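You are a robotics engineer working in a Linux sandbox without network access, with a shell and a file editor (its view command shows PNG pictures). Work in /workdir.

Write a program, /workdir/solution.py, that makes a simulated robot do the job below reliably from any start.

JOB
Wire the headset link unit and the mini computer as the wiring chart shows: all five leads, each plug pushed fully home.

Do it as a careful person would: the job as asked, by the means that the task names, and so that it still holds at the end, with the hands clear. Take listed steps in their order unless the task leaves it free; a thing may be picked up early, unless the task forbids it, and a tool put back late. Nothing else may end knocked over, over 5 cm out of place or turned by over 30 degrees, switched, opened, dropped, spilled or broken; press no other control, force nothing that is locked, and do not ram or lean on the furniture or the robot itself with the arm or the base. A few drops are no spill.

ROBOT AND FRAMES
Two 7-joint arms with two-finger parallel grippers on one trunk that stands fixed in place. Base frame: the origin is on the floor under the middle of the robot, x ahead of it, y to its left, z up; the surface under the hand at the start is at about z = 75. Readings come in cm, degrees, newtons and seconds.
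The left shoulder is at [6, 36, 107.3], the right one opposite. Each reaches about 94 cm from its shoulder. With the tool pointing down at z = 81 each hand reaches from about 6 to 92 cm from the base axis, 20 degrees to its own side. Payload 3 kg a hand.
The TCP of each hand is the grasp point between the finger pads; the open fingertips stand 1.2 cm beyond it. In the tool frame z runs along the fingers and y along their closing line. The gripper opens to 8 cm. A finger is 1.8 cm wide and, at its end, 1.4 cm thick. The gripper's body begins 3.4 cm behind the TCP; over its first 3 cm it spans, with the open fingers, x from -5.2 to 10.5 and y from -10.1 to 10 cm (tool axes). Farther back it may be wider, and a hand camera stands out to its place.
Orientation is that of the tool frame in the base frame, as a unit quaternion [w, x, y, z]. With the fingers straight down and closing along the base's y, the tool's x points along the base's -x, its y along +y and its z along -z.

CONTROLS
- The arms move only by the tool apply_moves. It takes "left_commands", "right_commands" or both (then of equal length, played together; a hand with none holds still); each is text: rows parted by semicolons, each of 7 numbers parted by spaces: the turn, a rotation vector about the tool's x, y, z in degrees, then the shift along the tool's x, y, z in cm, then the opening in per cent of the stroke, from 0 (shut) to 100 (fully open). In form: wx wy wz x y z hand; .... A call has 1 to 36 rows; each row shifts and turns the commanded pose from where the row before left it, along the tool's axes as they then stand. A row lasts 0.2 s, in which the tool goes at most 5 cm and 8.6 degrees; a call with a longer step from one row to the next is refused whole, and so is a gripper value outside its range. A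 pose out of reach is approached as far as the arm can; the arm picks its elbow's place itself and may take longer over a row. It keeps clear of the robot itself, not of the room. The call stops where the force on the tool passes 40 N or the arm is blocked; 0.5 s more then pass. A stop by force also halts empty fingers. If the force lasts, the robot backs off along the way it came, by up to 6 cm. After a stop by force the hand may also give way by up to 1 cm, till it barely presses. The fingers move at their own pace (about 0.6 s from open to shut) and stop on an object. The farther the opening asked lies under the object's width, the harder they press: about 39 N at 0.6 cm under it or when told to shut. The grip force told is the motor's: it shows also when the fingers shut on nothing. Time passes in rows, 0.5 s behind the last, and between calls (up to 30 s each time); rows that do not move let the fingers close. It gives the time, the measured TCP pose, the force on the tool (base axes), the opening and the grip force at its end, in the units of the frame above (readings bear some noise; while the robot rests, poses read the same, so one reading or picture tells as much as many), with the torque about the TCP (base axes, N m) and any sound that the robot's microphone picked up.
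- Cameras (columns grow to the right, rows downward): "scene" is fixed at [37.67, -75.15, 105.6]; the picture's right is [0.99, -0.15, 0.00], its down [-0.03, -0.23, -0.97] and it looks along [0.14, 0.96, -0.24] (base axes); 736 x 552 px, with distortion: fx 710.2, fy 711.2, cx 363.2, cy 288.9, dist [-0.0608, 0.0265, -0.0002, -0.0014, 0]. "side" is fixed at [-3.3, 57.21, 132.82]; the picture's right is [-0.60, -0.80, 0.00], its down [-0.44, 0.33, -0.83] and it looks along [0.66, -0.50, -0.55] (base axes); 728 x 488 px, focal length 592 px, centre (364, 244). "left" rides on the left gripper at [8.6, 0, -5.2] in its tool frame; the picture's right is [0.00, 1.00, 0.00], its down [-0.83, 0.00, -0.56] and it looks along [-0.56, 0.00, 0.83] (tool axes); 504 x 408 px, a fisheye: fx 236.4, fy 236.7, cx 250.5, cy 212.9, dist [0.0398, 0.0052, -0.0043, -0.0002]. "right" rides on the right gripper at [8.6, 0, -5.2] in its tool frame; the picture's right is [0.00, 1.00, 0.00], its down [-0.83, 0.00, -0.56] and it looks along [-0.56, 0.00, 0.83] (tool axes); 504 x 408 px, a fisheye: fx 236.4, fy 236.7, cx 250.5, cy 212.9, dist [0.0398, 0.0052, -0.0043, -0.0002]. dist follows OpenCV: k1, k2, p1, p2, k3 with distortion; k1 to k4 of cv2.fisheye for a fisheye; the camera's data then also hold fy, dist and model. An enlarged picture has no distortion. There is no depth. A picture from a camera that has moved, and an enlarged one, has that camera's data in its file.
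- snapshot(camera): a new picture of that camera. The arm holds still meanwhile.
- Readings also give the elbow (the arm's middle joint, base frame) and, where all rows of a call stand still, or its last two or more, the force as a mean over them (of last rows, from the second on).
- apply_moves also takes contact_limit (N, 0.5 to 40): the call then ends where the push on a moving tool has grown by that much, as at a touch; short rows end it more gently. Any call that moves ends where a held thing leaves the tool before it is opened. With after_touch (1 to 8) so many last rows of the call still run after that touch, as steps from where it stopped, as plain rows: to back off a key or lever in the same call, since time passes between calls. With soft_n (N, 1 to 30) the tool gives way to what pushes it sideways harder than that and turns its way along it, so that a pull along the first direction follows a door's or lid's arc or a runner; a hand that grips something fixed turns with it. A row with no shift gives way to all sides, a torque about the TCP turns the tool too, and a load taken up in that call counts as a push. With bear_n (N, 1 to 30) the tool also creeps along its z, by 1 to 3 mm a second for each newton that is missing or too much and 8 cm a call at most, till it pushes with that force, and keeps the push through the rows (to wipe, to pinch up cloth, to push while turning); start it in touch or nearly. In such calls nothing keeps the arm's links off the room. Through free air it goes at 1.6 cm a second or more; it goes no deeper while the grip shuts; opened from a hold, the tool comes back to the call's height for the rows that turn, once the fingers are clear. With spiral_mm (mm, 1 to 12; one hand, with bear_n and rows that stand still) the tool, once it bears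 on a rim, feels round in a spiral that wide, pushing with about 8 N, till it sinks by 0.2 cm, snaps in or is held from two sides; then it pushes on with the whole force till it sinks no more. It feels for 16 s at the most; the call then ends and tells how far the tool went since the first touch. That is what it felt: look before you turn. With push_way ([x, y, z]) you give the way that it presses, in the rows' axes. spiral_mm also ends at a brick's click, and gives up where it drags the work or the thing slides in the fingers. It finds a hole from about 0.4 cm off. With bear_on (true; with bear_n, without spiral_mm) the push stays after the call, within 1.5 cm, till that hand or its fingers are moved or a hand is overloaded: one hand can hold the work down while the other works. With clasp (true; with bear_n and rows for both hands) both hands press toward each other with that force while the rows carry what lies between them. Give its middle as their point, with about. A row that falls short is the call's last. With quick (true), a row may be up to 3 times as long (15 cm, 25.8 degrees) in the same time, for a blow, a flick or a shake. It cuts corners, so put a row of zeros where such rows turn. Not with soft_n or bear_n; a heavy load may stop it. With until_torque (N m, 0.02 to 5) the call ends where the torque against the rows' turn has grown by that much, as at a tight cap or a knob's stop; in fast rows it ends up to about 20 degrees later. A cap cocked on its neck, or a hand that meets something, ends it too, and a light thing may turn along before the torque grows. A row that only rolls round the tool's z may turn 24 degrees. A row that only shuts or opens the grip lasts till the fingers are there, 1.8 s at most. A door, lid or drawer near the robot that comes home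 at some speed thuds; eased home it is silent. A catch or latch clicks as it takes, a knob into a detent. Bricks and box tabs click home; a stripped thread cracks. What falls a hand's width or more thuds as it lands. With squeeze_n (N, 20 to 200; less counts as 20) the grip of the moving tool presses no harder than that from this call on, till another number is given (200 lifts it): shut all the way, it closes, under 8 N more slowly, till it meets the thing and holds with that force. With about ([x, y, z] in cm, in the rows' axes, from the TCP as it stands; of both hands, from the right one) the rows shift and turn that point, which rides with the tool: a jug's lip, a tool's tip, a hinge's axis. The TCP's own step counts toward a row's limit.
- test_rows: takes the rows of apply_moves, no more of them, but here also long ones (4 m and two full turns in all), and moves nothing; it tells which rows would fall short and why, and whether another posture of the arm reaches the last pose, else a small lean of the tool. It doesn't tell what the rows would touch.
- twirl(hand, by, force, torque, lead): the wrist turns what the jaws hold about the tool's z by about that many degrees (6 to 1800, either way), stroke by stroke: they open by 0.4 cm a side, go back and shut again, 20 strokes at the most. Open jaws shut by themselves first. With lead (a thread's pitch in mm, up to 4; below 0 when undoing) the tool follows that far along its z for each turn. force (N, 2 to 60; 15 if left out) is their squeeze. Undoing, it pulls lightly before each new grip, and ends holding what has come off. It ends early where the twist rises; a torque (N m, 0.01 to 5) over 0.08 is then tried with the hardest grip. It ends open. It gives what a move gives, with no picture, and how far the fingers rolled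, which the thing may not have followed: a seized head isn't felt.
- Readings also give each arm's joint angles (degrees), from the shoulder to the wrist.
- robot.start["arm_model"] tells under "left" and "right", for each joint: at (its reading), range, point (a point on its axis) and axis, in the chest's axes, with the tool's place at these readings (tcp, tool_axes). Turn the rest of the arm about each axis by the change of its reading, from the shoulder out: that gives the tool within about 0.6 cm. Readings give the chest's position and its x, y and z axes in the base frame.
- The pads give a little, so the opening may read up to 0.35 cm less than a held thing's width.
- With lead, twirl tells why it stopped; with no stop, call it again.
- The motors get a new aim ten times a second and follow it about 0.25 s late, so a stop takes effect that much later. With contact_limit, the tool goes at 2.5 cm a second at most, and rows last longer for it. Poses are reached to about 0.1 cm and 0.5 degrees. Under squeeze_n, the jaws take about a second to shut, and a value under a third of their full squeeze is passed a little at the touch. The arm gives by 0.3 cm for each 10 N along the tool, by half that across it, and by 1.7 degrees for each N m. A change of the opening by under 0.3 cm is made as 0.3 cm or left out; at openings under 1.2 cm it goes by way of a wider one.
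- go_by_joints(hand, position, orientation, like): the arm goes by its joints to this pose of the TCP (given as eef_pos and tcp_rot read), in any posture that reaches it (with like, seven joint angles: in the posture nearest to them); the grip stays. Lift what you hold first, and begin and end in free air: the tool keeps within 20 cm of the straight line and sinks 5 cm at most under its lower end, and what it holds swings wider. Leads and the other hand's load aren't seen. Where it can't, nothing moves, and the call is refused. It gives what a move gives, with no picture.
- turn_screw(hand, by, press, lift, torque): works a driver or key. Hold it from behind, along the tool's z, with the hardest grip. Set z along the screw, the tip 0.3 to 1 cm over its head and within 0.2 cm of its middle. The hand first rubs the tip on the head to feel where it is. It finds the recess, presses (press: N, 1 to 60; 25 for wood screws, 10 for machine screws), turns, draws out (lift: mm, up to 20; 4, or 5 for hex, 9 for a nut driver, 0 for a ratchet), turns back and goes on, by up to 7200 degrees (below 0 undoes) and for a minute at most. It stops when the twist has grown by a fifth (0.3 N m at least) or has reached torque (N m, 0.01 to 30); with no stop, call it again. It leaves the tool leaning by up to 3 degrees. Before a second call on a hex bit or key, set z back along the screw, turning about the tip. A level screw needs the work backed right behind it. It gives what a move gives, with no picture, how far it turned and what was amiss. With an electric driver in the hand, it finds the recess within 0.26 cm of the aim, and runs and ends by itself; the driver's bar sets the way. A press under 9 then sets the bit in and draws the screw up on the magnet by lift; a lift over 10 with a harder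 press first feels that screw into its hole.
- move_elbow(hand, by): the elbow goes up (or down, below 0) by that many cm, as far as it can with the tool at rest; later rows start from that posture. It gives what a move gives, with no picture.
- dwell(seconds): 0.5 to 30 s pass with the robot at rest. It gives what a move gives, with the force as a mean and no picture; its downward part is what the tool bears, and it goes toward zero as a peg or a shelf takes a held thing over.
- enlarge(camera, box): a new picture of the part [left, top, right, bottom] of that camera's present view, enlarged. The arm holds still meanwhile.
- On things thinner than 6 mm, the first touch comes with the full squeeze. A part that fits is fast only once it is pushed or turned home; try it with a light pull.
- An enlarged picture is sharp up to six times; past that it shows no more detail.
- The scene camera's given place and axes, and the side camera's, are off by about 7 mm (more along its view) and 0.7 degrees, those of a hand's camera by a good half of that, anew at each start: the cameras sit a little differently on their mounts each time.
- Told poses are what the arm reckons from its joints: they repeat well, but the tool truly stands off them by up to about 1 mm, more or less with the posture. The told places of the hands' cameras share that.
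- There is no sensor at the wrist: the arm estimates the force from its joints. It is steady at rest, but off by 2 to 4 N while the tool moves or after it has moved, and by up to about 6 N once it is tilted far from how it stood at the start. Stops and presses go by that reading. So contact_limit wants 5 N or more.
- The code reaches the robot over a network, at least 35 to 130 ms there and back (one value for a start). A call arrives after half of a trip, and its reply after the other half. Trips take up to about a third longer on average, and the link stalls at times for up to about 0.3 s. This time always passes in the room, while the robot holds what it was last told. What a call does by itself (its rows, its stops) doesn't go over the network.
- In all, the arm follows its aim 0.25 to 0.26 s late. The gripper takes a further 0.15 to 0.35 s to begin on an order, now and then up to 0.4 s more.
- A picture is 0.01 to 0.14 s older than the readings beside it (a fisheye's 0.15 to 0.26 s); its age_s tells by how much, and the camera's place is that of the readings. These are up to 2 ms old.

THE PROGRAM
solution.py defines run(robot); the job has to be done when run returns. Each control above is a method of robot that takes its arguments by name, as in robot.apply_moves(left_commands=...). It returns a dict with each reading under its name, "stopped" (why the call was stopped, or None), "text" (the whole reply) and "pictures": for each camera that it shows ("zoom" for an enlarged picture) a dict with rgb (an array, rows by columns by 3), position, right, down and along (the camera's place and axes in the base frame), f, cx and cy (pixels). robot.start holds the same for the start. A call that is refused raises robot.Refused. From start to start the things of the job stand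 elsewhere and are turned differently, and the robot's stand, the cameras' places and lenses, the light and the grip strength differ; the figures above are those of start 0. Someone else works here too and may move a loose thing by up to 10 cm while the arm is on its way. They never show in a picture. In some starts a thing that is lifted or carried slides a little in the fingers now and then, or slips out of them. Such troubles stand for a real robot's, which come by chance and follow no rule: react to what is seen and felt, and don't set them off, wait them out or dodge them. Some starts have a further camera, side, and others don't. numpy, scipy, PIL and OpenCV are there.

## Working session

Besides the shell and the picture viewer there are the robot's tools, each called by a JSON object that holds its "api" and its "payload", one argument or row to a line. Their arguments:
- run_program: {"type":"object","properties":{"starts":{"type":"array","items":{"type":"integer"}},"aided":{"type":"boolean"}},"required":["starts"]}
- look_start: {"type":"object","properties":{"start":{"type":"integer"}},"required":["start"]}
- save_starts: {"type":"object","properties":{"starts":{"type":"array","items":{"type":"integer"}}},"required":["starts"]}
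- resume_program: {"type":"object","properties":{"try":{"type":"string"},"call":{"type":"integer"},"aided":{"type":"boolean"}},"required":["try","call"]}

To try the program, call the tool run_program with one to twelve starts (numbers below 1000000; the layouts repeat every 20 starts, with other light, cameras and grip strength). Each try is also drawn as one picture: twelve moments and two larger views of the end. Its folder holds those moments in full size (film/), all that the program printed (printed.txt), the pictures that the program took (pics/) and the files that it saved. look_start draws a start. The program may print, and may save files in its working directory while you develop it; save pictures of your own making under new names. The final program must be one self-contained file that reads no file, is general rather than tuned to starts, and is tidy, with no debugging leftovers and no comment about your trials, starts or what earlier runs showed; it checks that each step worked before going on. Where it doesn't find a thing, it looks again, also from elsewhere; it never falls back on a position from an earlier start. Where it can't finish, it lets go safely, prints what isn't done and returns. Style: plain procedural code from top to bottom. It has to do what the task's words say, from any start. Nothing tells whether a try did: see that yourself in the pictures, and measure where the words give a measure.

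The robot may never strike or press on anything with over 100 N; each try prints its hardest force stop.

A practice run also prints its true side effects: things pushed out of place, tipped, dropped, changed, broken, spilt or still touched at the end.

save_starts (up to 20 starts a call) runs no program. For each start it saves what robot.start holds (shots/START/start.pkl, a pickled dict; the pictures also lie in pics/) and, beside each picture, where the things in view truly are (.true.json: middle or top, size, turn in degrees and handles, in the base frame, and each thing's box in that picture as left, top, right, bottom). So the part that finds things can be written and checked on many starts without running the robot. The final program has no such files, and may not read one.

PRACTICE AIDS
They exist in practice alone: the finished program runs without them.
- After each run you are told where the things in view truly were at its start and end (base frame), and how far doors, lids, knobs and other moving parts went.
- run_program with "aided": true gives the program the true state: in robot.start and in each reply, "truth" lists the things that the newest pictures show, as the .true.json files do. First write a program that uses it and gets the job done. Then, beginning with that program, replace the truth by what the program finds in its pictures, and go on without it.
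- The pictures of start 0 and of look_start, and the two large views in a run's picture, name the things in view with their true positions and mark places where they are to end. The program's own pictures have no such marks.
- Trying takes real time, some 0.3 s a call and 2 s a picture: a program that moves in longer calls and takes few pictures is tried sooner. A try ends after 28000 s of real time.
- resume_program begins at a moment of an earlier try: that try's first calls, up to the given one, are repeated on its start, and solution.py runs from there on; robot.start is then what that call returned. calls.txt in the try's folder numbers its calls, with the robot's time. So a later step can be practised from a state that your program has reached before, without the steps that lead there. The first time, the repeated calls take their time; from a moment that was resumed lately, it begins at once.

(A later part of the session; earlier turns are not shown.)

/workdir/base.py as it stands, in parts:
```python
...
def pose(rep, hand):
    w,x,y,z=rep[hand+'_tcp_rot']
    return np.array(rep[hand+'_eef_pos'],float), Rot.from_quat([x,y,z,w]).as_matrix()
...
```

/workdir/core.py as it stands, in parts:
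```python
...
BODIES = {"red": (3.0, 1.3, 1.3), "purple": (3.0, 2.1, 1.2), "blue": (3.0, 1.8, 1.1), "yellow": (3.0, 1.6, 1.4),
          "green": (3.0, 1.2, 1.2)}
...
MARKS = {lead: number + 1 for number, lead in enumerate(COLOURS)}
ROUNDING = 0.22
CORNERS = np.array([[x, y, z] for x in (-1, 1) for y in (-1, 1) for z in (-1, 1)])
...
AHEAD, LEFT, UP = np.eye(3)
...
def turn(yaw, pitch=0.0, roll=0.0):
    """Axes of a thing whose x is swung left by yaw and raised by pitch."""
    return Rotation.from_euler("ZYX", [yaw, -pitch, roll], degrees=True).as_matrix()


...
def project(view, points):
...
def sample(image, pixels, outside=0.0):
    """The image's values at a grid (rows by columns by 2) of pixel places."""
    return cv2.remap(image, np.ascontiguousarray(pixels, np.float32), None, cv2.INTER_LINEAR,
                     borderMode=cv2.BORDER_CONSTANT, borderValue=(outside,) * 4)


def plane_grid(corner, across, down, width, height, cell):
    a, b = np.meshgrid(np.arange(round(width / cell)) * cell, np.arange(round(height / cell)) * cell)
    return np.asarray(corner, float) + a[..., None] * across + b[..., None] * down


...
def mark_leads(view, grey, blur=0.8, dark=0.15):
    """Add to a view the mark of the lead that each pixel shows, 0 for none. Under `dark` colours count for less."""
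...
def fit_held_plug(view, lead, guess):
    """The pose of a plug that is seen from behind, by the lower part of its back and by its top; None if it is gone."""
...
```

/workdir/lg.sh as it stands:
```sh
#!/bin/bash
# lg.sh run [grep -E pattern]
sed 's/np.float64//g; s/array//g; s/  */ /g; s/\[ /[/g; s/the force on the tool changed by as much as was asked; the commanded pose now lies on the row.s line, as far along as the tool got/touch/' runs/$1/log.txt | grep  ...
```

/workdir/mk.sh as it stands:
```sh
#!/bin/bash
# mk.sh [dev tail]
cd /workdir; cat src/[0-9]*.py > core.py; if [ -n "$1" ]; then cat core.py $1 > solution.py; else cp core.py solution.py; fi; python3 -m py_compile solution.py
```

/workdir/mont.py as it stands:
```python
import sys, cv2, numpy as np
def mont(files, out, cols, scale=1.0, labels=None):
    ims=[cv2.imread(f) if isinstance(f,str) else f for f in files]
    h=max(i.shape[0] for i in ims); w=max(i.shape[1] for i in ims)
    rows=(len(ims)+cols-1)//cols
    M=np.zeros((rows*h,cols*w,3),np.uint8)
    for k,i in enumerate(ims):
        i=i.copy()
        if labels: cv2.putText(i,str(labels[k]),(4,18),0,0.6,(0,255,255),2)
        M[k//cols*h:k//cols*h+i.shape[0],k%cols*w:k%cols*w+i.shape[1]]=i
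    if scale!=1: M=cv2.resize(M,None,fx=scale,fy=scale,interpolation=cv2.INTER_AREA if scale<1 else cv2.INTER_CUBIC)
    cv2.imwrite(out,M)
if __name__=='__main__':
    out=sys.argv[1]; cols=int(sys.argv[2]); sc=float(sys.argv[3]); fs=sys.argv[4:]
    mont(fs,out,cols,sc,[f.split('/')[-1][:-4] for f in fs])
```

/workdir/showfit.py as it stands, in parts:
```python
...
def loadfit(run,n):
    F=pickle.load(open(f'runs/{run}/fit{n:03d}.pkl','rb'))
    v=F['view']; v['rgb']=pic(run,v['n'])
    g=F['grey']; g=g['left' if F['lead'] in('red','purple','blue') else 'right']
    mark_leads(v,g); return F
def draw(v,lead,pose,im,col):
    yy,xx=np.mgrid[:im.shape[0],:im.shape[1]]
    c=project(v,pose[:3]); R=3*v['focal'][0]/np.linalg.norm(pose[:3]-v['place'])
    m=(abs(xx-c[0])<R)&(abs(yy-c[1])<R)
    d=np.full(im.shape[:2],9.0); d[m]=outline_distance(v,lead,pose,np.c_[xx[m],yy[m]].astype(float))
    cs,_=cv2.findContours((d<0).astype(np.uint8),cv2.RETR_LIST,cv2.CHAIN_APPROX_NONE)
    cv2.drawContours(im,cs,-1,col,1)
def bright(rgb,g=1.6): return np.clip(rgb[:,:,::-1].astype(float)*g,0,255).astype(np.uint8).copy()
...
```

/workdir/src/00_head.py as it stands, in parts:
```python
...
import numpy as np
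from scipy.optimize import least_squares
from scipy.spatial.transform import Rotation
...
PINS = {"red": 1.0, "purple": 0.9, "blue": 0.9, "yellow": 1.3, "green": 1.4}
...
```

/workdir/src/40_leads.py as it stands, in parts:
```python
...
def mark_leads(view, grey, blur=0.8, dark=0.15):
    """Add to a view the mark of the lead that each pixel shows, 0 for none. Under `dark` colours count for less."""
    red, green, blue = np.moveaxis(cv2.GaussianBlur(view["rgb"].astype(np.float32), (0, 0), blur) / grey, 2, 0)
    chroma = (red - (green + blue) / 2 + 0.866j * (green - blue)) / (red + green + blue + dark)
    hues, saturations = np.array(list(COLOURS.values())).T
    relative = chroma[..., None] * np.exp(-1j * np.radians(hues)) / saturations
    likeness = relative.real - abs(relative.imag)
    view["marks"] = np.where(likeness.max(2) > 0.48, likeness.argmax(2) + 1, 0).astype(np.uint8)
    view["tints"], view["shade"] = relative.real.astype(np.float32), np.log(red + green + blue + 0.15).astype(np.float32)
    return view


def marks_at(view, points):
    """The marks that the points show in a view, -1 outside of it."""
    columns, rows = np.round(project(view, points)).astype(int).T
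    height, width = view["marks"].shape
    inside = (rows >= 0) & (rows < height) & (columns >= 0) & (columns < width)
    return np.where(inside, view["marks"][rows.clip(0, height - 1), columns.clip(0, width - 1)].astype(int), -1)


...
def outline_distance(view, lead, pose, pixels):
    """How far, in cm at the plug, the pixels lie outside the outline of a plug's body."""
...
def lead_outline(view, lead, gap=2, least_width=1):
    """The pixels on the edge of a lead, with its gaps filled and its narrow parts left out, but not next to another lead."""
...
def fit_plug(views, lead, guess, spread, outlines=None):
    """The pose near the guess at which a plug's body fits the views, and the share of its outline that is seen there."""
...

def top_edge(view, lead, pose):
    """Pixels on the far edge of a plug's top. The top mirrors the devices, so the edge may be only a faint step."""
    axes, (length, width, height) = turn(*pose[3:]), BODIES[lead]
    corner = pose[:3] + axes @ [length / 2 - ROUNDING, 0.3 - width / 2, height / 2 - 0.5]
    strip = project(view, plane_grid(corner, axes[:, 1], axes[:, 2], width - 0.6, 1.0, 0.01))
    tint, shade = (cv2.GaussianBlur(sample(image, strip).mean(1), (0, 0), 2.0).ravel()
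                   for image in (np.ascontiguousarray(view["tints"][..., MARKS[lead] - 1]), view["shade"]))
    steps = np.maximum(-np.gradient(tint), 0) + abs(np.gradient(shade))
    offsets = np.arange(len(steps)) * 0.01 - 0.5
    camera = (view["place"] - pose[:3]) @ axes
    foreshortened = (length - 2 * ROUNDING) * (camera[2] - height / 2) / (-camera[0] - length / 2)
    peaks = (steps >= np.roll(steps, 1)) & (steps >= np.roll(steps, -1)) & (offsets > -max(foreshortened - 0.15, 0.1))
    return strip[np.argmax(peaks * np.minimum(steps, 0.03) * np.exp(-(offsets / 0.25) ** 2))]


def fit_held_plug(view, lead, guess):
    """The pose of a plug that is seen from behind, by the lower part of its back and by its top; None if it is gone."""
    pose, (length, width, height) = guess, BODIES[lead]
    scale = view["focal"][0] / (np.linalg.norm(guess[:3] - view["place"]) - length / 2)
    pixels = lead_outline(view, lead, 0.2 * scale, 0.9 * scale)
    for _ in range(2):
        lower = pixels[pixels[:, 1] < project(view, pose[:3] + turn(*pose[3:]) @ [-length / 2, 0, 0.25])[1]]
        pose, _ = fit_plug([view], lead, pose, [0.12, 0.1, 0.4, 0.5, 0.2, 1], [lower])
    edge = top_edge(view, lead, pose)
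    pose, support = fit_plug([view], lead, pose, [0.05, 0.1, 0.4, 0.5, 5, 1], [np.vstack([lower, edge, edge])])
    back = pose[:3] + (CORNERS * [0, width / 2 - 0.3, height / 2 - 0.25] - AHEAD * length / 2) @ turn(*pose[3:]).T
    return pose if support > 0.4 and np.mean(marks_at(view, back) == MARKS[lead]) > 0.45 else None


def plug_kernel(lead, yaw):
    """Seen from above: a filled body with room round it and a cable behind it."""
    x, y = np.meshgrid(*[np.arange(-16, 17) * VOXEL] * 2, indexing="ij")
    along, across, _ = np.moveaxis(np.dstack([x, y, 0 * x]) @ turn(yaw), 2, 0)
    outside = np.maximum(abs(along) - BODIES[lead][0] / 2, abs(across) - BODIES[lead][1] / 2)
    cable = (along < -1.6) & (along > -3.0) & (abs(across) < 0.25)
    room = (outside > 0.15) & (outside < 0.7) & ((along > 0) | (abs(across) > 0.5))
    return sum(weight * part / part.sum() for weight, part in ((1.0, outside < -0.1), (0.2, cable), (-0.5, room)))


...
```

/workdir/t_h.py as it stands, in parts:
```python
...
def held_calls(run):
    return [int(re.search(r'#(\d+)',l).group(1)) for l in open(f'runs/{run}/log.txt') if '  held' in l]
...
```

```bash
cd /workdir && cat t_h.py | head -30; ./lg.sh 014_start4 | sed -n 14,21p; ./lg.sh 014_start5 'held|socket|push|take|near' | sed -n '/^ *4[5-9][0-9]\./,$p' | head -60 | cut -c1-130; cat > t_hv.py <<'E'
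from showfit import *
# t_hv.py run:n ...  in-hand pictures with the guess (yellow) and a new fit (green)
ims=[]
for a in sys.argv[1:]:
    run,n=a.split(':'); F=loadfit(run,int(n)); v=F['view']; g=F['grey']['left' if F['lead'] in('red','purple','blue') else 'right']
    mark_leads(v,g,1.5,0.04); r=fit_held_plug(v,F['lead'],F['guess'])
    im=bright(v['rgb'],2.0); im0=im.copy()
    draw(v,F['lead'],F['guess'],im,(0,255,255))
    if r is not None: draw(v,F['lead'],r,im,(0,255,0)); print(a,r-F['guess'])
    ims+=[im0[::-1,::-1].copy(),im[::-1,::-1].copy()]
mont(ims,'v/a.png',4,1.0)
E
python3 t_hv.py 014_start4:86 014_start4:159 014_start5:322 
```

```text
import sys,re
from showfit import *
def held_calls(run):
    return [int(re.search(r'#(\d+)',l).group(1)) for l in open(f'runs/{run}/log.txt') if '  held' in l]
if __name__=='__main__':
    ims=[];lab=[]
    for run,n in (('013_start0',174),('013_start0',185),('013_start6',203),('013_start8',299)):
        F=loadfit(run,n); v=F['view']; im=bright(v['rgb'],2.2)
        draw(v,F['lead'],F['guess'],im,(0,255,255)); draw(v,F['lead'],F['fit'][0],im,(0,255,0))
        t=np.clip(v['tints'][...,MARKS[F['lead']]-1]*200,0,255).astype(np.uint8); t=np.dstack([t,t,t]); t[v['marks']==MARKS[F['lead']],2]=255
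        c=project(v,F['guess'][:3]).astype(int)
        sl=(slice(max(c[1]-150,0),c[1]+150),slice(c[0]-150,c[0]+150))
        ims+=[im[sl][::-1,::-1].copy(),t[sl][::-1,::-1].copy()]
        p=project(v,F['fit'][0][:3]+turn(*F['fit'][0][3:])@[-1.5,0.45,0]).astype(int); print(v['rgb'][p[1]-2:p[1]+3,p[0]-2:p[0]+3].mean((0,1)),F['grey'],v['place']-F['guess'][:3])
    mont(ims[::2]+ims[1::2],'v/a.png',4,1.1)
 79.0 #59 socket link DATA [0.02 0.01] width 1.69
 87.7 #69 push 0.63:2 0.17:7 0.10:13 0.08:16 0.17:21 0.35:18* 0.03:28 F [-1. -0. -2.] -88 -50 121 134 91 28 -38
 87.7 #69 plug_in link DATA True
 102.1 #78 survey left [-8.14 21.9 0. ] p0+2 b1+1
 102.1 #78 state blue in [0.09] [-11.2 0.8 0.5 -43.7 -10.2 -2.9] todo ['computer HEADSET']
 102.1 #79 plan computer HEADSET (([-11.6, 1.2, 1.5, -43.7, 7.8, 0. ]), (3.4), (1.2), True)
 106.3 #81 near [-0.01 0. 0. 0.57 0.59 0.05] support 0.75
 111.5 #84 take True [-0.1 0.01 0.04] 1.69 1.8 -87 -41 134 134 79 27 -62
 460.2 #318 near [0.27 0.11 -0. -1.16 0.37 -0.53] support 0.92
 465.8 #321 take True [0.09 -0.04 0.01] 1.12 1.2 -84 -40 124 151 96 30 -79
 469.6 #323 held [-0.23 -0.02 -0.11 -0. 2.58 0.28]
 469.6 #323 socket computer SOUND [-0.03 0.01] width 1.12
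 475.8 #329 push 0.46:7 -0.00:14 -0.00:22 F [-3. -2. -1.] -86 -49 124 130 78 27 -21
 487.4 #330 STOP right stopped in row 2 (right hand): it sank and bears again, or is held from two sides; the commanded pose is no
 487.4 #330 SPIRAL ["right joints allow a turn about the tool's z of: [10.0, -240.0]", 'the right tool went since the first touch:
 489.8 #333 push 0.01:8 0.02:18 F [-1. -1. -1.] -87 -50 123 129 75 30 -19
 492.8 #336 held [-0.02 0. -0.02 0. -0.15 0.05]
 492.8 #336 socket computer SOUND [-0.04 0.01] width 1.11
 498.8 #342 push 0.47:7 0.01:14 0.00:25 F [-0. -1. -1.] -85 -50 123 130 78 27 -20
 510.3 #343 STOP right stopped in row 2 (right hand): it sank and bears again, or is held from two sides; the commanded pose is no
 510.3 #343 SPIRAL ["right joints allow a turn about the tool's z of: [0.0, -240.0]", 'the right tool went since the first touch: 
 512.7 #346 push -0.00:8 0.02:17 F [-1. -0. -1.] -86 -51 123 129 76 30 -19
 515.7 #349 held [-0.01 -0.01 0.01 0. -0.15 0.1 ]
 515.7 #349 socket computer SOUND [-0.04 0.03] width 1.11
 521.8 #355 push 0.50:7 0.00:15 0.01:22 F [-1. -1. -0.] -86 -49 124 130 78 26 -21
 533.4 #356 STOP right stopped in row 2 (right hand): it sank and bears again, or is held from two sides; the commanded pose is no
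 533.4 #356 SPIRAL ["right joints allow a turn about the tool's z of: [10.0, -250.0]", 'the right tool went since the first touch:
 535.8 #359 push 0.00:10 0.00:16 F [-0. 0. 0.] -87 -50 124 129 78 28 -21
 538.8 #362 held [-0.01 -0.01 -0.03 0.02 -0.9 0.09]
 538.8 #362 socket computer SOUND [-0.07 0.02] width 1.11
 544.8 #368 push 0.45:6 -0.00:16 0.00:21 F [-1. -1. -1.] -85 -50 124 130 80 26 -22
 560.1 #369 STOP right stopped in row 2 (right hand): it sank and bears again, or is held from two sides; the commanded pose is no
 560.1 #369 SPIRAL ["right joints allow a turn about the tool's z of: [0.0, -250.0]", 'the right tool went since the first touch: 
 562.5 #372 push 0.00:7 0.04:16 F [-1. -0. -1.] -86 -51 124 129 77 28 -18
 593.0 #389 near [0.23 0.1 -0. -0.83 0.31 -0.61] support 0.92
 598.7 #392 take True [-0.15 -0.1 0.07] 1.12 1.2 -104 -27 142 151 98 15 -85
 602.5 #394 held [0.02 0.03 -0.15 -0.05 3.63 -0.15]
 602.5 #394 socket computer SOUND [-0.01 0.04] width 1.12
 609.4 #401 push 0.60:2 0.06:5 -0.00:14 0.01:24 F [-1. -1. -3.] -94 -40 133 132 67 18 -16
 614.5 #402 STOP right stopped in row 2 (right hand): it sank and bears again, or is held from two sides; the commanded pose is no
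 614.5 #402 SPIRAL ["right joints allow a turn about the tool's z of: [110.0, -240.0]", 'the right tool went since the first touch
 618.5 #407 push 0.01:8 0.05:15 0.03:21 0.01:26 F [-2. -1. -0.] -95 -42 132 130 66 22 -14
 621.7 #410 held [0.04 -0.08 -0.07 0.04 -0.89 -0.09]
 621.7 #410 socket computer SOUND [-0.06 0.02] width 1.11
 628.5 #417 push 0.62:-0 0.12:3 -0.00:13 -0.00:20 F [-2. -2. -0.] -93 -41 132 132 69 18 -16
 635.2 #418 STOP right stopped in row 2 (right hand): it sank and bears again, or is held from two sides; the commanded pose is no
 635.2 #418 SPIRAL ["right joints allow a turn about the tool's z of: [100.0, -250.0]", 'the right tool went since the first touch
 639.3 #423 push 0.00:7 0.06:13 0.01:19 0.02:29 F [0. -2. 0.] -94 -42 131 130 67 22 -16
 642.5 #426 held [-0.01 0.04 0.15 -0.04 8.22 0.13]
 642.5 #426 socket computer SOUND [-0.04 0.02] width 1.11
 644.3 #428 held [0.04 -0.05 -0. 0.05 0.33 -0.1 ]
 644.3 #428 socket computer SOUND [-0.06 0.02] width 1.11
 655.1 #440 push 0.71:0 0.22:-1 0.20:0 0.27:5 0.18:5 0.11:7 0.24:9 0.21:10* 0.00:19 F [-3. -1. -1.] -96 -43 129 127 60 32 -11
 675.0 #452 near [-0.02 -0.04 -0. 1.09 -0.36 0.03] support 0.96
 680.6 #455 take True [0. 0.04 -0.11] 1.11 1.2 -91 -45 136 150 64 2 39
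 685.4 #457 held [0.11 -0. 0.01 -0. 0.28 -0.12]
 685.4 #457 socket speaker IN [-0.02 0.03] width 1.11
 697.0 #470 push 0.71:0 0.14:1 0.19:4 0.19:5 0.18:7 0.10:10 0.10:16 0.28:14* 0.14:17 -0.00:24 F [-1. -1. -2.] -141 -30 144 152 -26
014_start4:86 [ 0.05  0.05 -0.25  0.   -3.67 -0.14]
014_start4:159 [-0.09  0.    0.09 -0.04 -0.08  0.01]Traceback (most recent call last):
  File "/workdir/t_hv.py", line 5, in <module>
    run,n=a.split(':'); F=loadfit(run,int(n)); v=F['view']; g=F['grey']['left' if F['lead'] in('red','purple','blue') else 'right']
                          ~~~~~~~^^^^^^^^^^^^
  File "/workdir/showfit.py", line 10, in loadfit
    F=pickle.load(open(f'runs/{run}/fit{n:03d}.pkl','rb'))
                  ~~~~^^^^^^^^^^^^^^^^^^^^^^^^^^^^^^^^^^^
FileNotFoundError: [Errno 2] No such file or directory: 'runs/014_start5/fit322.pkl'
```

```bash
cd /workdir && python3 t_hv.py 014_start4:86 014_start4:159 014_start5:323 014_start5:428
```

```text
014_start4:86 [ 0.05  0.05 -0.25  0.   -3.67 -0.14]
014_start4:159 [-0.09  0.    0.09 -0.04 -0.08  0.01]
014_start5:323 [-0.23 -0.02 -0.11 -0.    2.58  0.28]
014_start5:428 [ 0.04 -0.05 -0.    0.05  0.33 -0.1 ]
```

View /workdir/v/a.png

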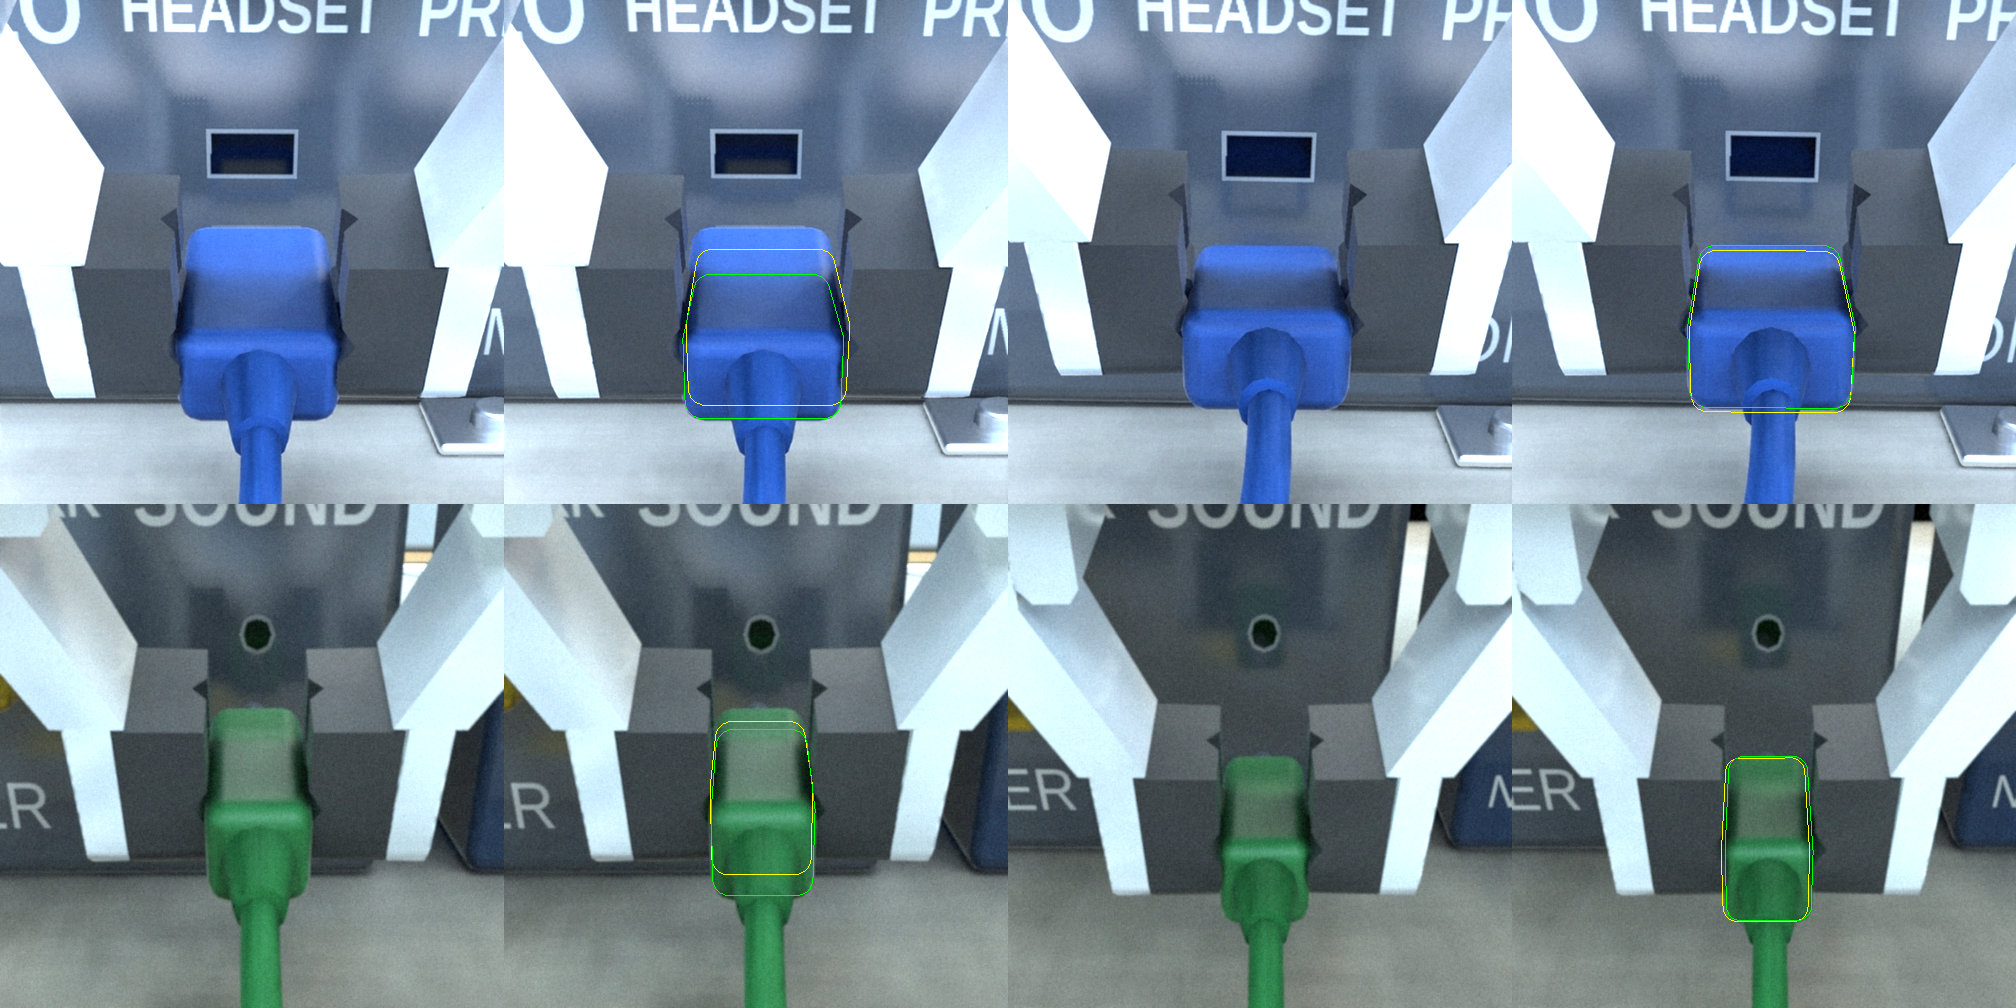

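```bash
cd /workdir && cat > t_e.py <<'E'
import sys,glob,os
from t_h import *
from multiprocessing import Pool
def one(a):
    run,n=a; F=loadfit(run,n); v=F['view']; lead=F['lead']; g=F['grey']['left' if lead in('red','purple','blue') else 'right']
    mark_leads(v,g,1.5,0.04); r=fit_held_plug(v,lead,F['guess'])
    if r is None: return None
    axes,(length,width,height)=turn(*r[3:]),BODIES[lead]
    corner=r[:3]+axes@[length/2-ROUNDING,-width/2,height/2-1.0]
    st=project(v,plane_grid(corner,axes[:,1],axes[:,2],width,1.8,0.01))
    rgb=bright(sample(v['rgb'],st),1.8)[::-1]; rgb=cv2.resize(rgb,(40,180))
    st=st[:,30:-30]
    tint=sample(np.ascontiguousarray(v['tints'][...,MARKS[lead]-1]),st).mean(1)[::-1]; sh=sample(v['shade'],st).mean(1)[::-1]
    pl=np.full((180,50,3),255,np.uint8); cv2.line(pl,(0,80),(50,80),(200,200,200)); cv2.line(pl,(8,0),(8,180),(200,200,200))
    cv2.polylines(pl,[np.int32(np.c_[8+tint*30,np.arange(180)])],False,(0,0,255)); cv2.polylines(pl,[np.int32(np.c_[30+(sh-sh.mean())*25,np.arange(180)])],False,(0,0,0))
    return lead,run,n,np.hstack([rgb,pl])
if __name__=='__main__':
    runs=[os.path.basename(d) for pat in sys.argv[1:] for d in sorted(glob.glob('runs/'+pat))]
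    R=[r for r in Pool(2).map(one,[(r,n) for r in runs for n in held_calls(r)]) if r]
    R.sort(key=lambda r:r[0]); print(len(R))
    ims=[]
    for lead,run,n,im in R:
        cv2.putText(im,run.split('start')[1]+':%d'%n,(42,175),0,0.33,(255,0,0)); ims.append(im)
    while len(ims)%22: ims.append(ims[0]*0)
    cv2.imwrite('v/a.png',np.vstack([np.hstack(ims[k:k+22]) for k in range(0,len(ims),22)]))
E
python3 t_e.py '013*' '014*'
```

```text
139
```

View /workdir/v/a.png

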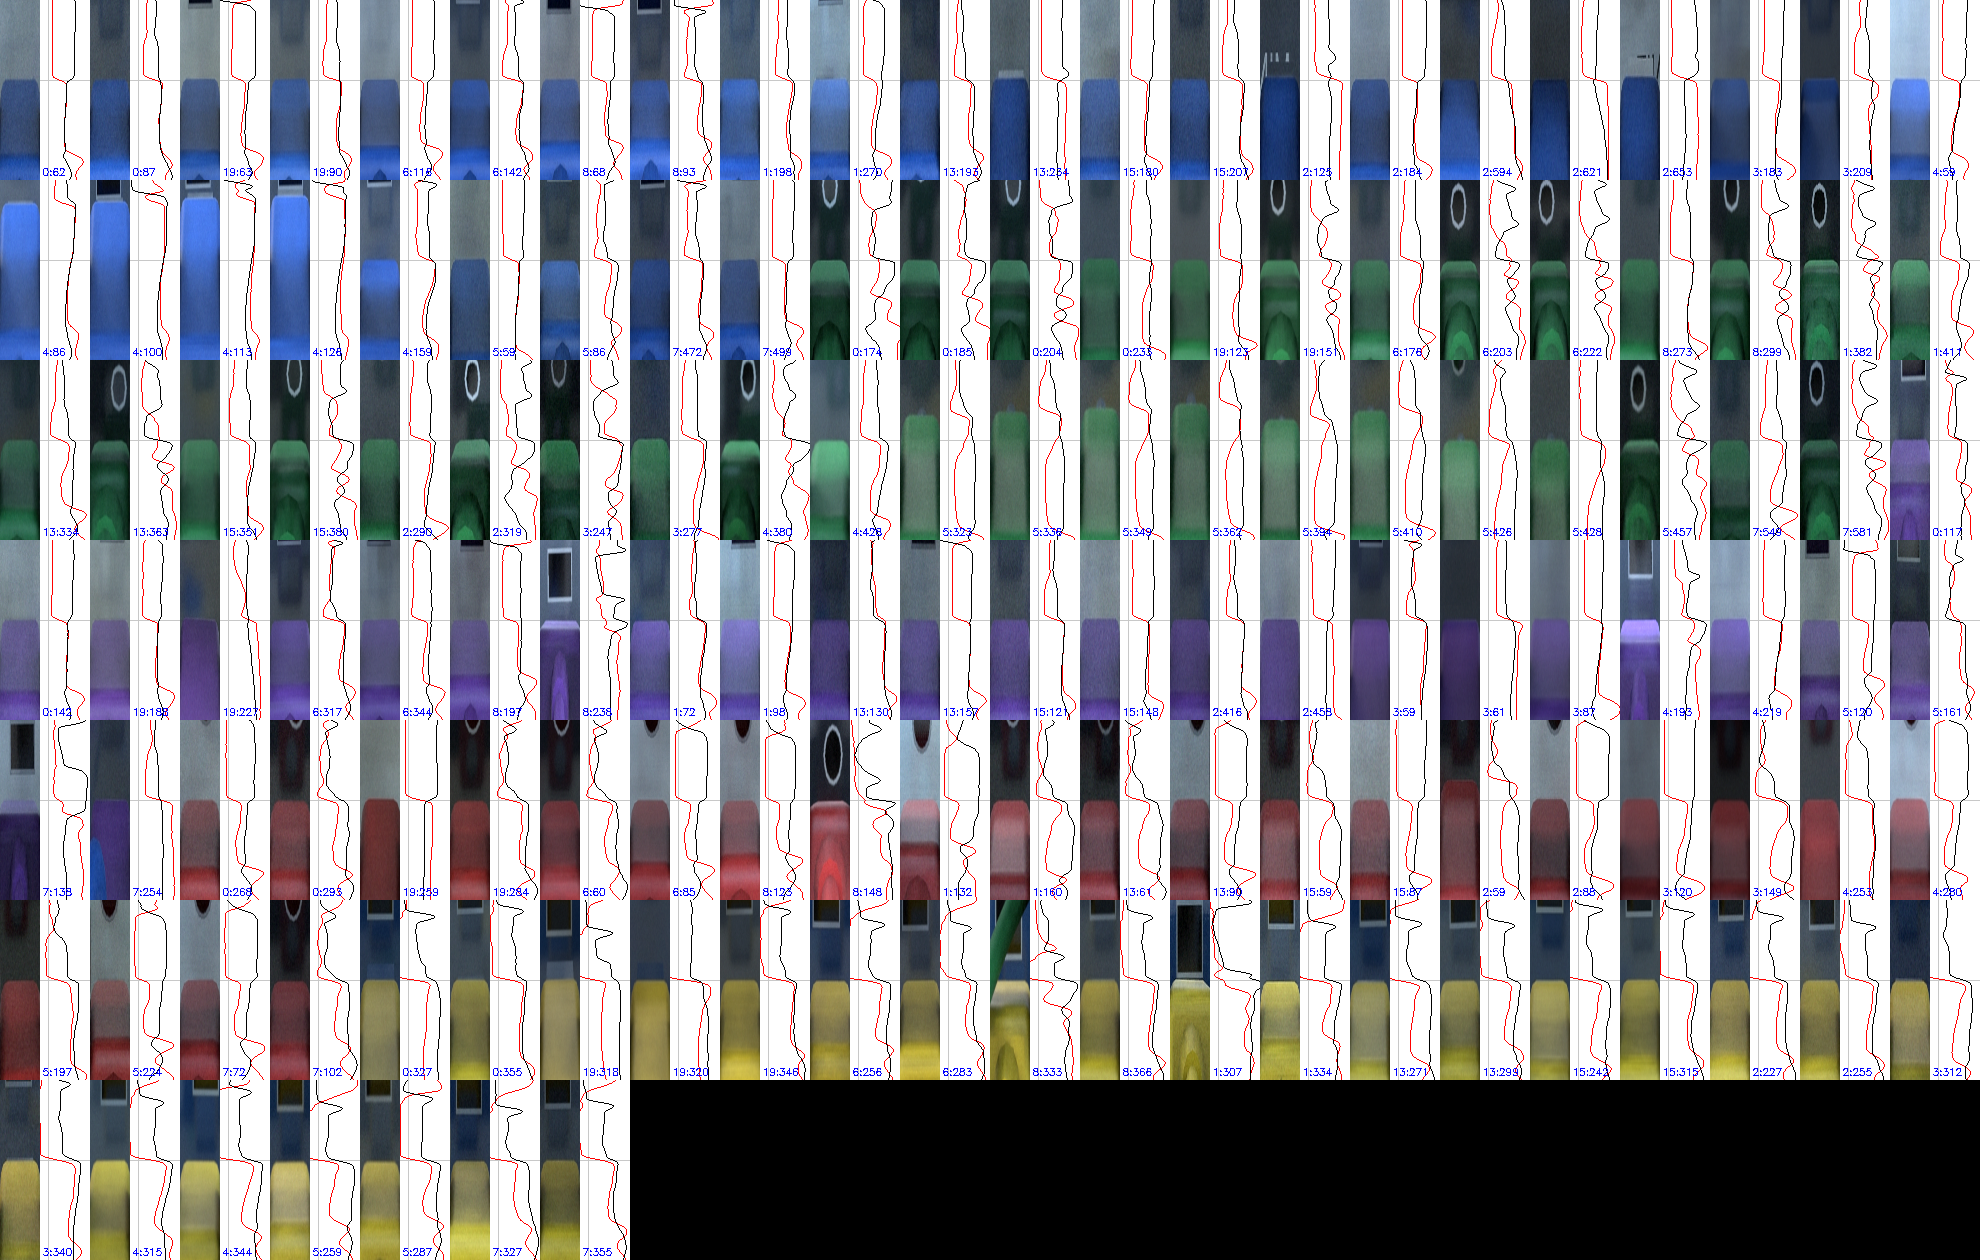

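```bash
cd /workdir && python3 - <<'E'
import re
s=open('src/40_leads.py').read()
a=s.index('def top_edge'); b=s.index('def fit_held_plug')
s=s[:a]+'''def top_edge(view, lead, pose):
    """Pixels on the far edge of a plug's top: a sharp step at which the lead's tint ends. Reflections are softer."""
    axes, (length, width, height) = turn(*pose[3:]), BODIES[lead]
    corner = pose[:3] + axes @ [length / 2 - ROUNDING, 0.3 - width / 2, height / 2 - 1.0]
    strip = project(view, plane_grid(corner, axes[:, 1], axes[:, 2], width - 0.6, 2.0, 0.01))
    tint, shade = (gaussian_filter1d(sample(np.ascontiguousarray(image), strip).mean(1), 2.0)
                   for image in (view["tints"][..., MARKS[lead] - 1], view["shade"]))
    steps = np.maximum(-np.gradient(tint), 0) + abs(np.gradient(shade))
    offsets = np.arange(len(steps)) * 0.01 - 1.0
    camera = (view["place"] - pose[:3]) @ axes
    foreshortened = (length - 2 * ROUNDING) * (camera[2] - height / 2) / (-camera[0] - length / 2)
    peaks = (steps >= np.roll(steps, 1)) & (steps >= np.roll(steps, -1)) & (offsets > -max(foreshortened - 0.15, 0.25))
    within, beyond = np.roll(tint, 7), np.roll(gaussian_filter1d(tint, 4.0), -12)
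    ending = np.clip(within - beyond, 0.03, 0.4) * np.clip(1.2 - beyond, 0.2, 1)
    return strip[np.argmax(peaks * np.minimum(steps, 0.04) * ending * np.exp(-(offsets / 0.7) ** 2))]


'''+s[b:]
open('src/40_leads.py','w').write(s)
h=open('src/00_head.py').read()
h=h.replace('from scipy.optimize','from scipy.ndimage import gaussian_filter1d\nfrom scipy.optimize')
open('src/00_head.py','w').write(h)
E
./mk.sh dev2.py
cat > t_e2.py <<'E'
import sys,glob,os
from t_h import *
from multiprocessing import Pool
def tip(p,lead): return p[:3]+turn(*p[3:])[:,0]*(1.5+PINS[lead])
def one(a):
    run,n=a; F=loadfit(run,n); v=F['view']; lead=F['lead']; g=F['grey']['left' if lead in('red','purple','blue') else 'right']
    mark_leads(v,g,1.5,0.04); out=[]
    r0=fit_held_plug(v,lead,F['guess'])
    if r0 is None: return run,n,lead,None,None
    for dp in (-10,10):
        gs=r0.copy(); gs[4]+=dp
        r=fit_held_plug(v,lead,gs); out.append(9 if r is None else (tip(r,lead)-tip(r0,lead))[2])
    return run,n,lead,(tip(r0,lead)-tip(F['fit'][0],lead))[2],out
if __name__=='__main__':
    runs=[os.path.basename(d) for pat in sys.argv[1:] for d in sorted(glob.glob('runs/'+pat))]
    R=Pool(2).map(one,[(r,n) for r in runs for n in held_calls(r)])
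    for run,n,lead,d,o in R:
        if d is None or abs(d)>0.06 or max(map(abs,o))>0.12: print(run,n,lead,d if d is None else round(d,2),np.array(o))
    print(np.median([np.abs(r[4]) for r in R if r[4]],axis=0))
E
python3 t_e2.py '013*' '014*'
```

```text
013_start0 174 green -0.3 [-0.77  0.91]
013_start0 185 green -0.29 [-0.73  1.38]
013_start0 204 green 0.01 [-0.72  0.94]
013_start0 327 yellow 0.06 [-0.04  9.  ]
013_start0 329 yellow None None
013_start19 151 green 0.79 [-0.01  0.  ]
013_start19 318 yellow 0.0 [0.01 0.35]
013_start6 85 red 0.01 [-0.89 -0.01]
013_start6 116 blue 0.01 [-0.94 -0.  ]
013_start6 203 green 0.36 [-0.71  0.  ]
013_start6 222 green 0.38 [0.01 0.02]
013_start8 123 red 0.01 [-0.77 -0.01]
013_start8 148 red 0.0 [-0.48  0.24]
013_start8 238 purple -0.16 [-0.28  0.26]
013_start8 299 green 0.0 [-0.75  0.83]
013_start8 333 yellow 0.02 [-0.57  0.59]
014_start1 132 red 0.0 [-0.66  0.01]
014_start1 307 yellow -0.16 [-0.41  1.4 ]
014_start1 382 green 0.22 [-0.73  0.  ]
014_start13 271 yellow -0.0 [0.   0.27]
014_start13 363 green 0.48 [ 0.   -0.01]
014_start15 242 yellow 0.0 [-0.01  0.58]
014_start15 380 green 0.74 [0.02 0.02]
014_start2 59 red 0.33 [0. 0.]
014_start2 319 green 0.0 [-0.67  0.67]
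014_start2 395 purple None None
014_start3 247 green -0.0 [-0.86  0.92]
014_start4 86 blue 0.89 [-0.    0.01]
014_start4 100 blue -0.0 [-0.51  0.91]
014_start4 113 blue 0.05 [-0.49  0.93]
014_start4 126 blue 0.02 [-0.78  0.99]
014_start4 193 purple 0.0 [-0.61  0.6 ]
014_start4 380 green 0.4 [0.02 0.02]
014_start5 161 purple 0.0 [-0.    0.92]
014_start5 224 red -0.0 [-0.85 -0.  ]
014_start5 259 yellow 0.0 [-0.98  0.01]
014_start5 323 green 0.45 [-0.  0.]
014_start5 336 green 0.51 [-0.01  0.01]
014_start5 349 green 0.58 [-0.  0.]
014_start5 362 green 0.67 [ 0.   -0.01]
014_start5 394 green 0.38 [-0.01 -0.  ]
014_start5 410 green 0.54 [0. 0.]
014_start5 428 green -0.0 [0.01 9.  ]
014_start5 457 green 0.29 [-0.79  9.  ]
014_start7 72 red -0.0 [-0.89 -0.  ]
014_start7 138 purple -0.2 [-0.28  0.67]
014_start7 327 yellow 0.0 [-0.    0.18]
014_start7 581 green 0.3 [-0.73  9.  ]
[0.01 0.01]
```

```bash
cd /workdir && cat > t_e3.py <<'E'
import sys,glob,os
from t_h import *
ims=[]
for a in sys.argv[1:]:
    s,n=a.split(':'); n=int(n); run=os.path.basename(sorted(glob.glob(f'runs/01[34]_start{s}'))[-1]); F=loadfit(run,n); v=F['view']; lead=F['lead']; g=F['grey']['left' if lead in('red','purple','blue') else 'right']
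    mark_leads(v,g,1.5,0.04); r=F['fit'][0]
    axes,(length,width,height)=turn(*r[3:]),BODIES[lead]
    corner=r[:3]+axes@[length/2-ROUNDING,-width/2-0.3,height/2-1.2]
    st=project(v,plane_grid(corner,axes[:,1],axes[:,2],width+0.6,2.4,0.01))
    rgb=bright(sample(v['rgb'],st),2.2)[::-1]; rgb=cv2.resize(rgb,(130,360))
    st=st[:,60:-60]
    tint=sample(np.ascontiguousarray(v['tints'][...,MARKS[lead]-1]),st).mean(1)[::-1]; sh=sample(v['shade'],st).mean(1)[::-1]
    ab=tint*(np.exp(sh)-0.11)/2
    pl=np.full((360,110,3),255,np.uint8); cv2.line(pl,(0,180),(110,180),(200,200,200)); cv2.line(pl,(10,0),(10,360),(200,200,200)); cv2.line(pl,(70,0),(70,360),(200,200,200))
    y=np.arange(240)*1.5
    cv2.polylines(pl,[np.int32(np.c_[10+tint*60,y])],False,(0,0,255)); cv2.polylines(pl,[np.int32(np.c_[10+ab*60,y])],False,(255,0,0))
    cam=(v['place']-r[:3])@axes; fs=(length-2*ROUNDING)*(cam[2]-height/2)/(-cam[0]-length/2)
    cv2.line(pl,(80,int(180+fs*150)),(110,int(180+fs*150)),(0,150,0))
    cv2.putText(pl,a,(50,15),0,0.45,(0,0,0)); ims.append(np.hstack([rgb,pl]))
while len(ims)%8: ims.append(ims[0]*0)
cv2.imwrite('v/a.png',np.vstack([np.hstack(ims[k:k+8]) for k in range(0,len(ims),8)]))
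E
python3 t_e3.py 0:174 0:204 19:151 6:203 15:380 13:363 5:457 7:581 8:238 7:138 1:307 8:333 4:193 6:85 5:259 8:148
```

```text
(no output)
```

View /workdir/v/a.png

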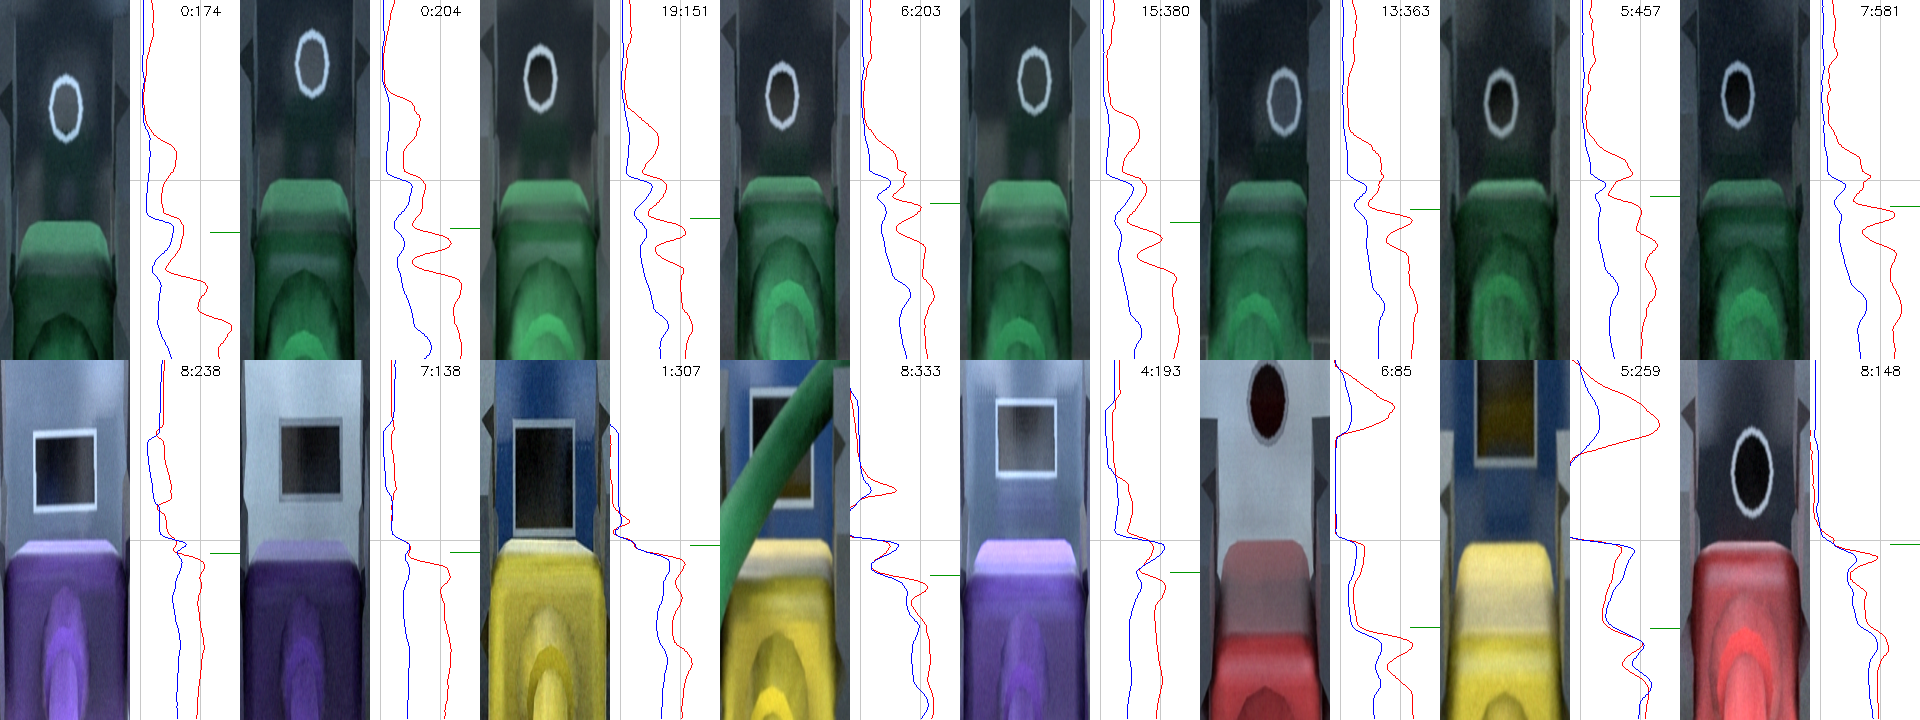

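```bash
cd /workdir && python3 - <<'E'
s=open('src/40_leads.py').read()
a=s.index('def top_edge'); b=s.index('def plug_kernel')
s=s[:a]+'''def top_edge(view, lead, pose):
    """Pixels on the outermost sharp fall of a plug's colour over its top, and how far that lies above the pose's."""
    axes, (length, width, height) = turn(*pose[3:]), BODIES[lead]
    corner = pose[:3] + axes @ [length / 2 - ROUNDING, 0.3 - width / 2, height / 2 - 1.0]
    strip = project(view, plane_grid(corner, axes[:, 1], axes[:, 2], width - 0.6, 2.2, 0.01))
    colour, shade = (gaussian_filter1d(sample(np.ascontiguousarray(image), strip).mean(1), 1.5)
                     for image in (view["tints"][..., MARKS[lead] - 1], view["shade"]))
    within, beyond = colour[:-10], colour[10:]
    falls = np.flatnonzero((within - beyond > 0.12) & (within > np.median(colour[-60:]) + 0.18) & (within > 0.22))
    last = falls[-1] + 2 if len(falls) else 100
    steps = -np.gradient(colour) + 0.5 * abs(np.gradient(shade))
    first = max(last - 6, 0)
    edge = first + steps[first:last + 7].argmax()
    return strip[edge], edge * 0.01 - 1.0


def fit_held_plug(view, lead, guess):
    """The pose of a plug that is seen from behind, by the lower part of its back and by its top; None if it is gone."""
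    pose, (length, width, height) = guess, BODIES[lead]
    scale = view["focal"][0] / (np.linalg.norm(guess[:3] - view["place"]) - length / 2)
    pixels = lead_outline(view, lead, 0.2 * scale, 0.9 * scale)
    for _ in range(2):
        lower = pixels[pixels[:, 1] < project(view, pose[:3] + turn(*pose[3:]) @ [-length / 2, 0, 0.25])[1]]
        pose, _ = fit_plug([view], lead, pose, [0.12, 0.1, 0.4, 0.5, 0.2, 1], [lower])
    edge, raised = top_edge(view, lead, pose)
    if raised < 0 or np.median(outline_distance(view, lead, pose, edge)) > 0.08:
        pose = pose + [0, 0, raised / 2, 0, np.degrees(raised / (length - 2 * ROUNDING)), 0]
    pose, support = fit_plug([view], lead, pose, [0.05, 0.1, 0.4, 0.5, 5, 1], [np.vstack([lower, edge, edge])])
    back = pose[:3] + (CORNERS * [0, width / 2 - 0.3, height / 2 - 0.25] - AHEAD * length / 2) @ turn(*pose[3:]).T
    return pose if support > 0.4 and np.mean(marks_at(view, back) == MARKS[lead]) > 0.45 else None


'''+s[b:]
old=s[s.index('    view["tints"], view["shade"] ='):s.index('    return view\n\n\ndef marks_at')]
s=s.replace(old,'''    view["tints"] = (relative.real * (red + green + blue + dark)[..., None] / 2).astype(np.float32)
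    view["shade"] = np.log(red + green + blue + 0.15).astype(np.float32)
''')
open('src/40_leads.py','w').write(s)
E
./mk.sh dev2.py; python3 t_e2.py '013*' '014*'
```

```text
013_start0 174 green -0.32 [ 0. -0.]
013_start0 185 green -0.3 [0.   0.01]
013_start0 327 yellow 0.06 [-0.01  9.  ]
013_start0 329 yellow None None
013_start8 148 red -0.01 [-0.49  0.01]
013_start8 238 purple -0.02 [-0.47  0.01]
014_start1 307 yellow 0.0 [-0.61 -0.01]
014_start1 382 green -0.0 [-0.67  0.01]
014_start2 59 red 0.33 [-0.01 -0.01]
014_start2 395 purple None None
014_start4 86 blue 0.89 [-0.02 -0.01]
014_start4 100 blue 1.03 [-0.  0.]
014_start4 113 blue 0.96 [0.01 0.  ]
014_start4 126 blue 1.0 [0.   0.01]
014_start5 259 yellow -0.02 [-0.   1.8]
014_start5 323 green 0.46 [-0.02 -0.  ]
014_start5 336 green 0.51 [-0.  0.]
014_start5 349 green 0.58 [-0.02 -0.02]
014_start5 362 green 0.65 [0.   0.01]
014_start5 394 green 0.36 [0.01 0.01]
014_start5 410 green 0.53 [0.01 0.  ]
014_start5 428 green -0.0 [-0.01  9.  ]
014_start5 457 green 0.0 [-0.65  9.  ]
014_start7 138 purple -0.0 [-0.52 -0.  ]
014_start7 581 green 0.0 [-0.  9.]
[0.01 0.01]
```

```bash
cd /workdir && python3 - <<'E'
s=open('src/40_leads.py').read()
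s=s.replace('''    within, beyond = colour[:-10], colour[10:]
    falls = np.flatnonzero((within - beyond > 0.12) & (within > np.median(colour[-60:]) + 0.18) & (within > 0.22))
''','''    within, beyond = colour[:-10], colour[10:]
    joined = np.cumsum((within < 0.03) & (np.arange(len(within)) > 60)) == 0
    falls = np.flatnonzero(joined & (within - beyond > 0.12) & (within > max(np.median(colour[-60:]) + 0.18, 0.22)))
''')
open('src/40_leads.py','w').write(s)
E
./mk.sh dev2.py; python3 t_e2.py '013*' '014*' | grep -E ' 9\.|None|5 259'; python3 t_hv.py 013_start0:327 013_start0:329 014_start2:395 014_start5:457;  ./lg.sh 014_start2 | grep -B6 -A4 'held None'
```

```text
013_start0 327 yellow 0.06 [-0.01  9.  ]
013_start0 329 yellow None None
014_start2 395 purple None None
014_start5 428 green -0.0 [-0.01  9.  ]
014_start5 457 green 0.0 [-0.65  9.  ]
014_start7 581 green 0.0 [-0.  9.]
013_start0:327 [ 0.07 -0.06 -0.11  0.02  9.45 -0.1 ]
014_start5:457 [ 0.11 -0.    0.01 -0.    0.28 -0.12]
 564.0 #381 posture left -45 -52 50 148 39 76 -20
 573.7 #387 survey left [-3.13 25. 0. ] r1+0 p0+2
 573.7 #387 state purple in [] [-8.8 7.1 0.8 4.5 -1.5 -2.3] [-7.6 13.9 1.1 5.9 -1.2 1.1] todo ['link VIDEO', 'computer VIDEO']
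 573.7 #388 plan link VIDEO (([-8.2, 13.8, 1.6, 5.9, 16.8, 0. ]), (3.7), (1.16), True)
 578.5 #390 near [-0.33 0.02 -0.01 2.03 -0.76 0.08] support 0.92
 584.3 #393 take True [-0. -0.02 0.02] 2.02 2.1 -102 -44 136 133 88 16 -34
 587.3 #395 held None
 587.3 #395 socket link VIDEO [0. 0.] width 2.02
 587.3 #395 plug_in link VIDEO False
 607.8 #407 survey left [-1.91 22.88 0. ] r1+0 p0+2 b0+2
 607.8 #407 state purple in [] [-8.4 7. 0.6 -7.9 -1.7 0.5] [-6.5 14.1 0.7 5.7 -8.6 0.8] todo ['link VIDEO', 'computer VIDEO']
```

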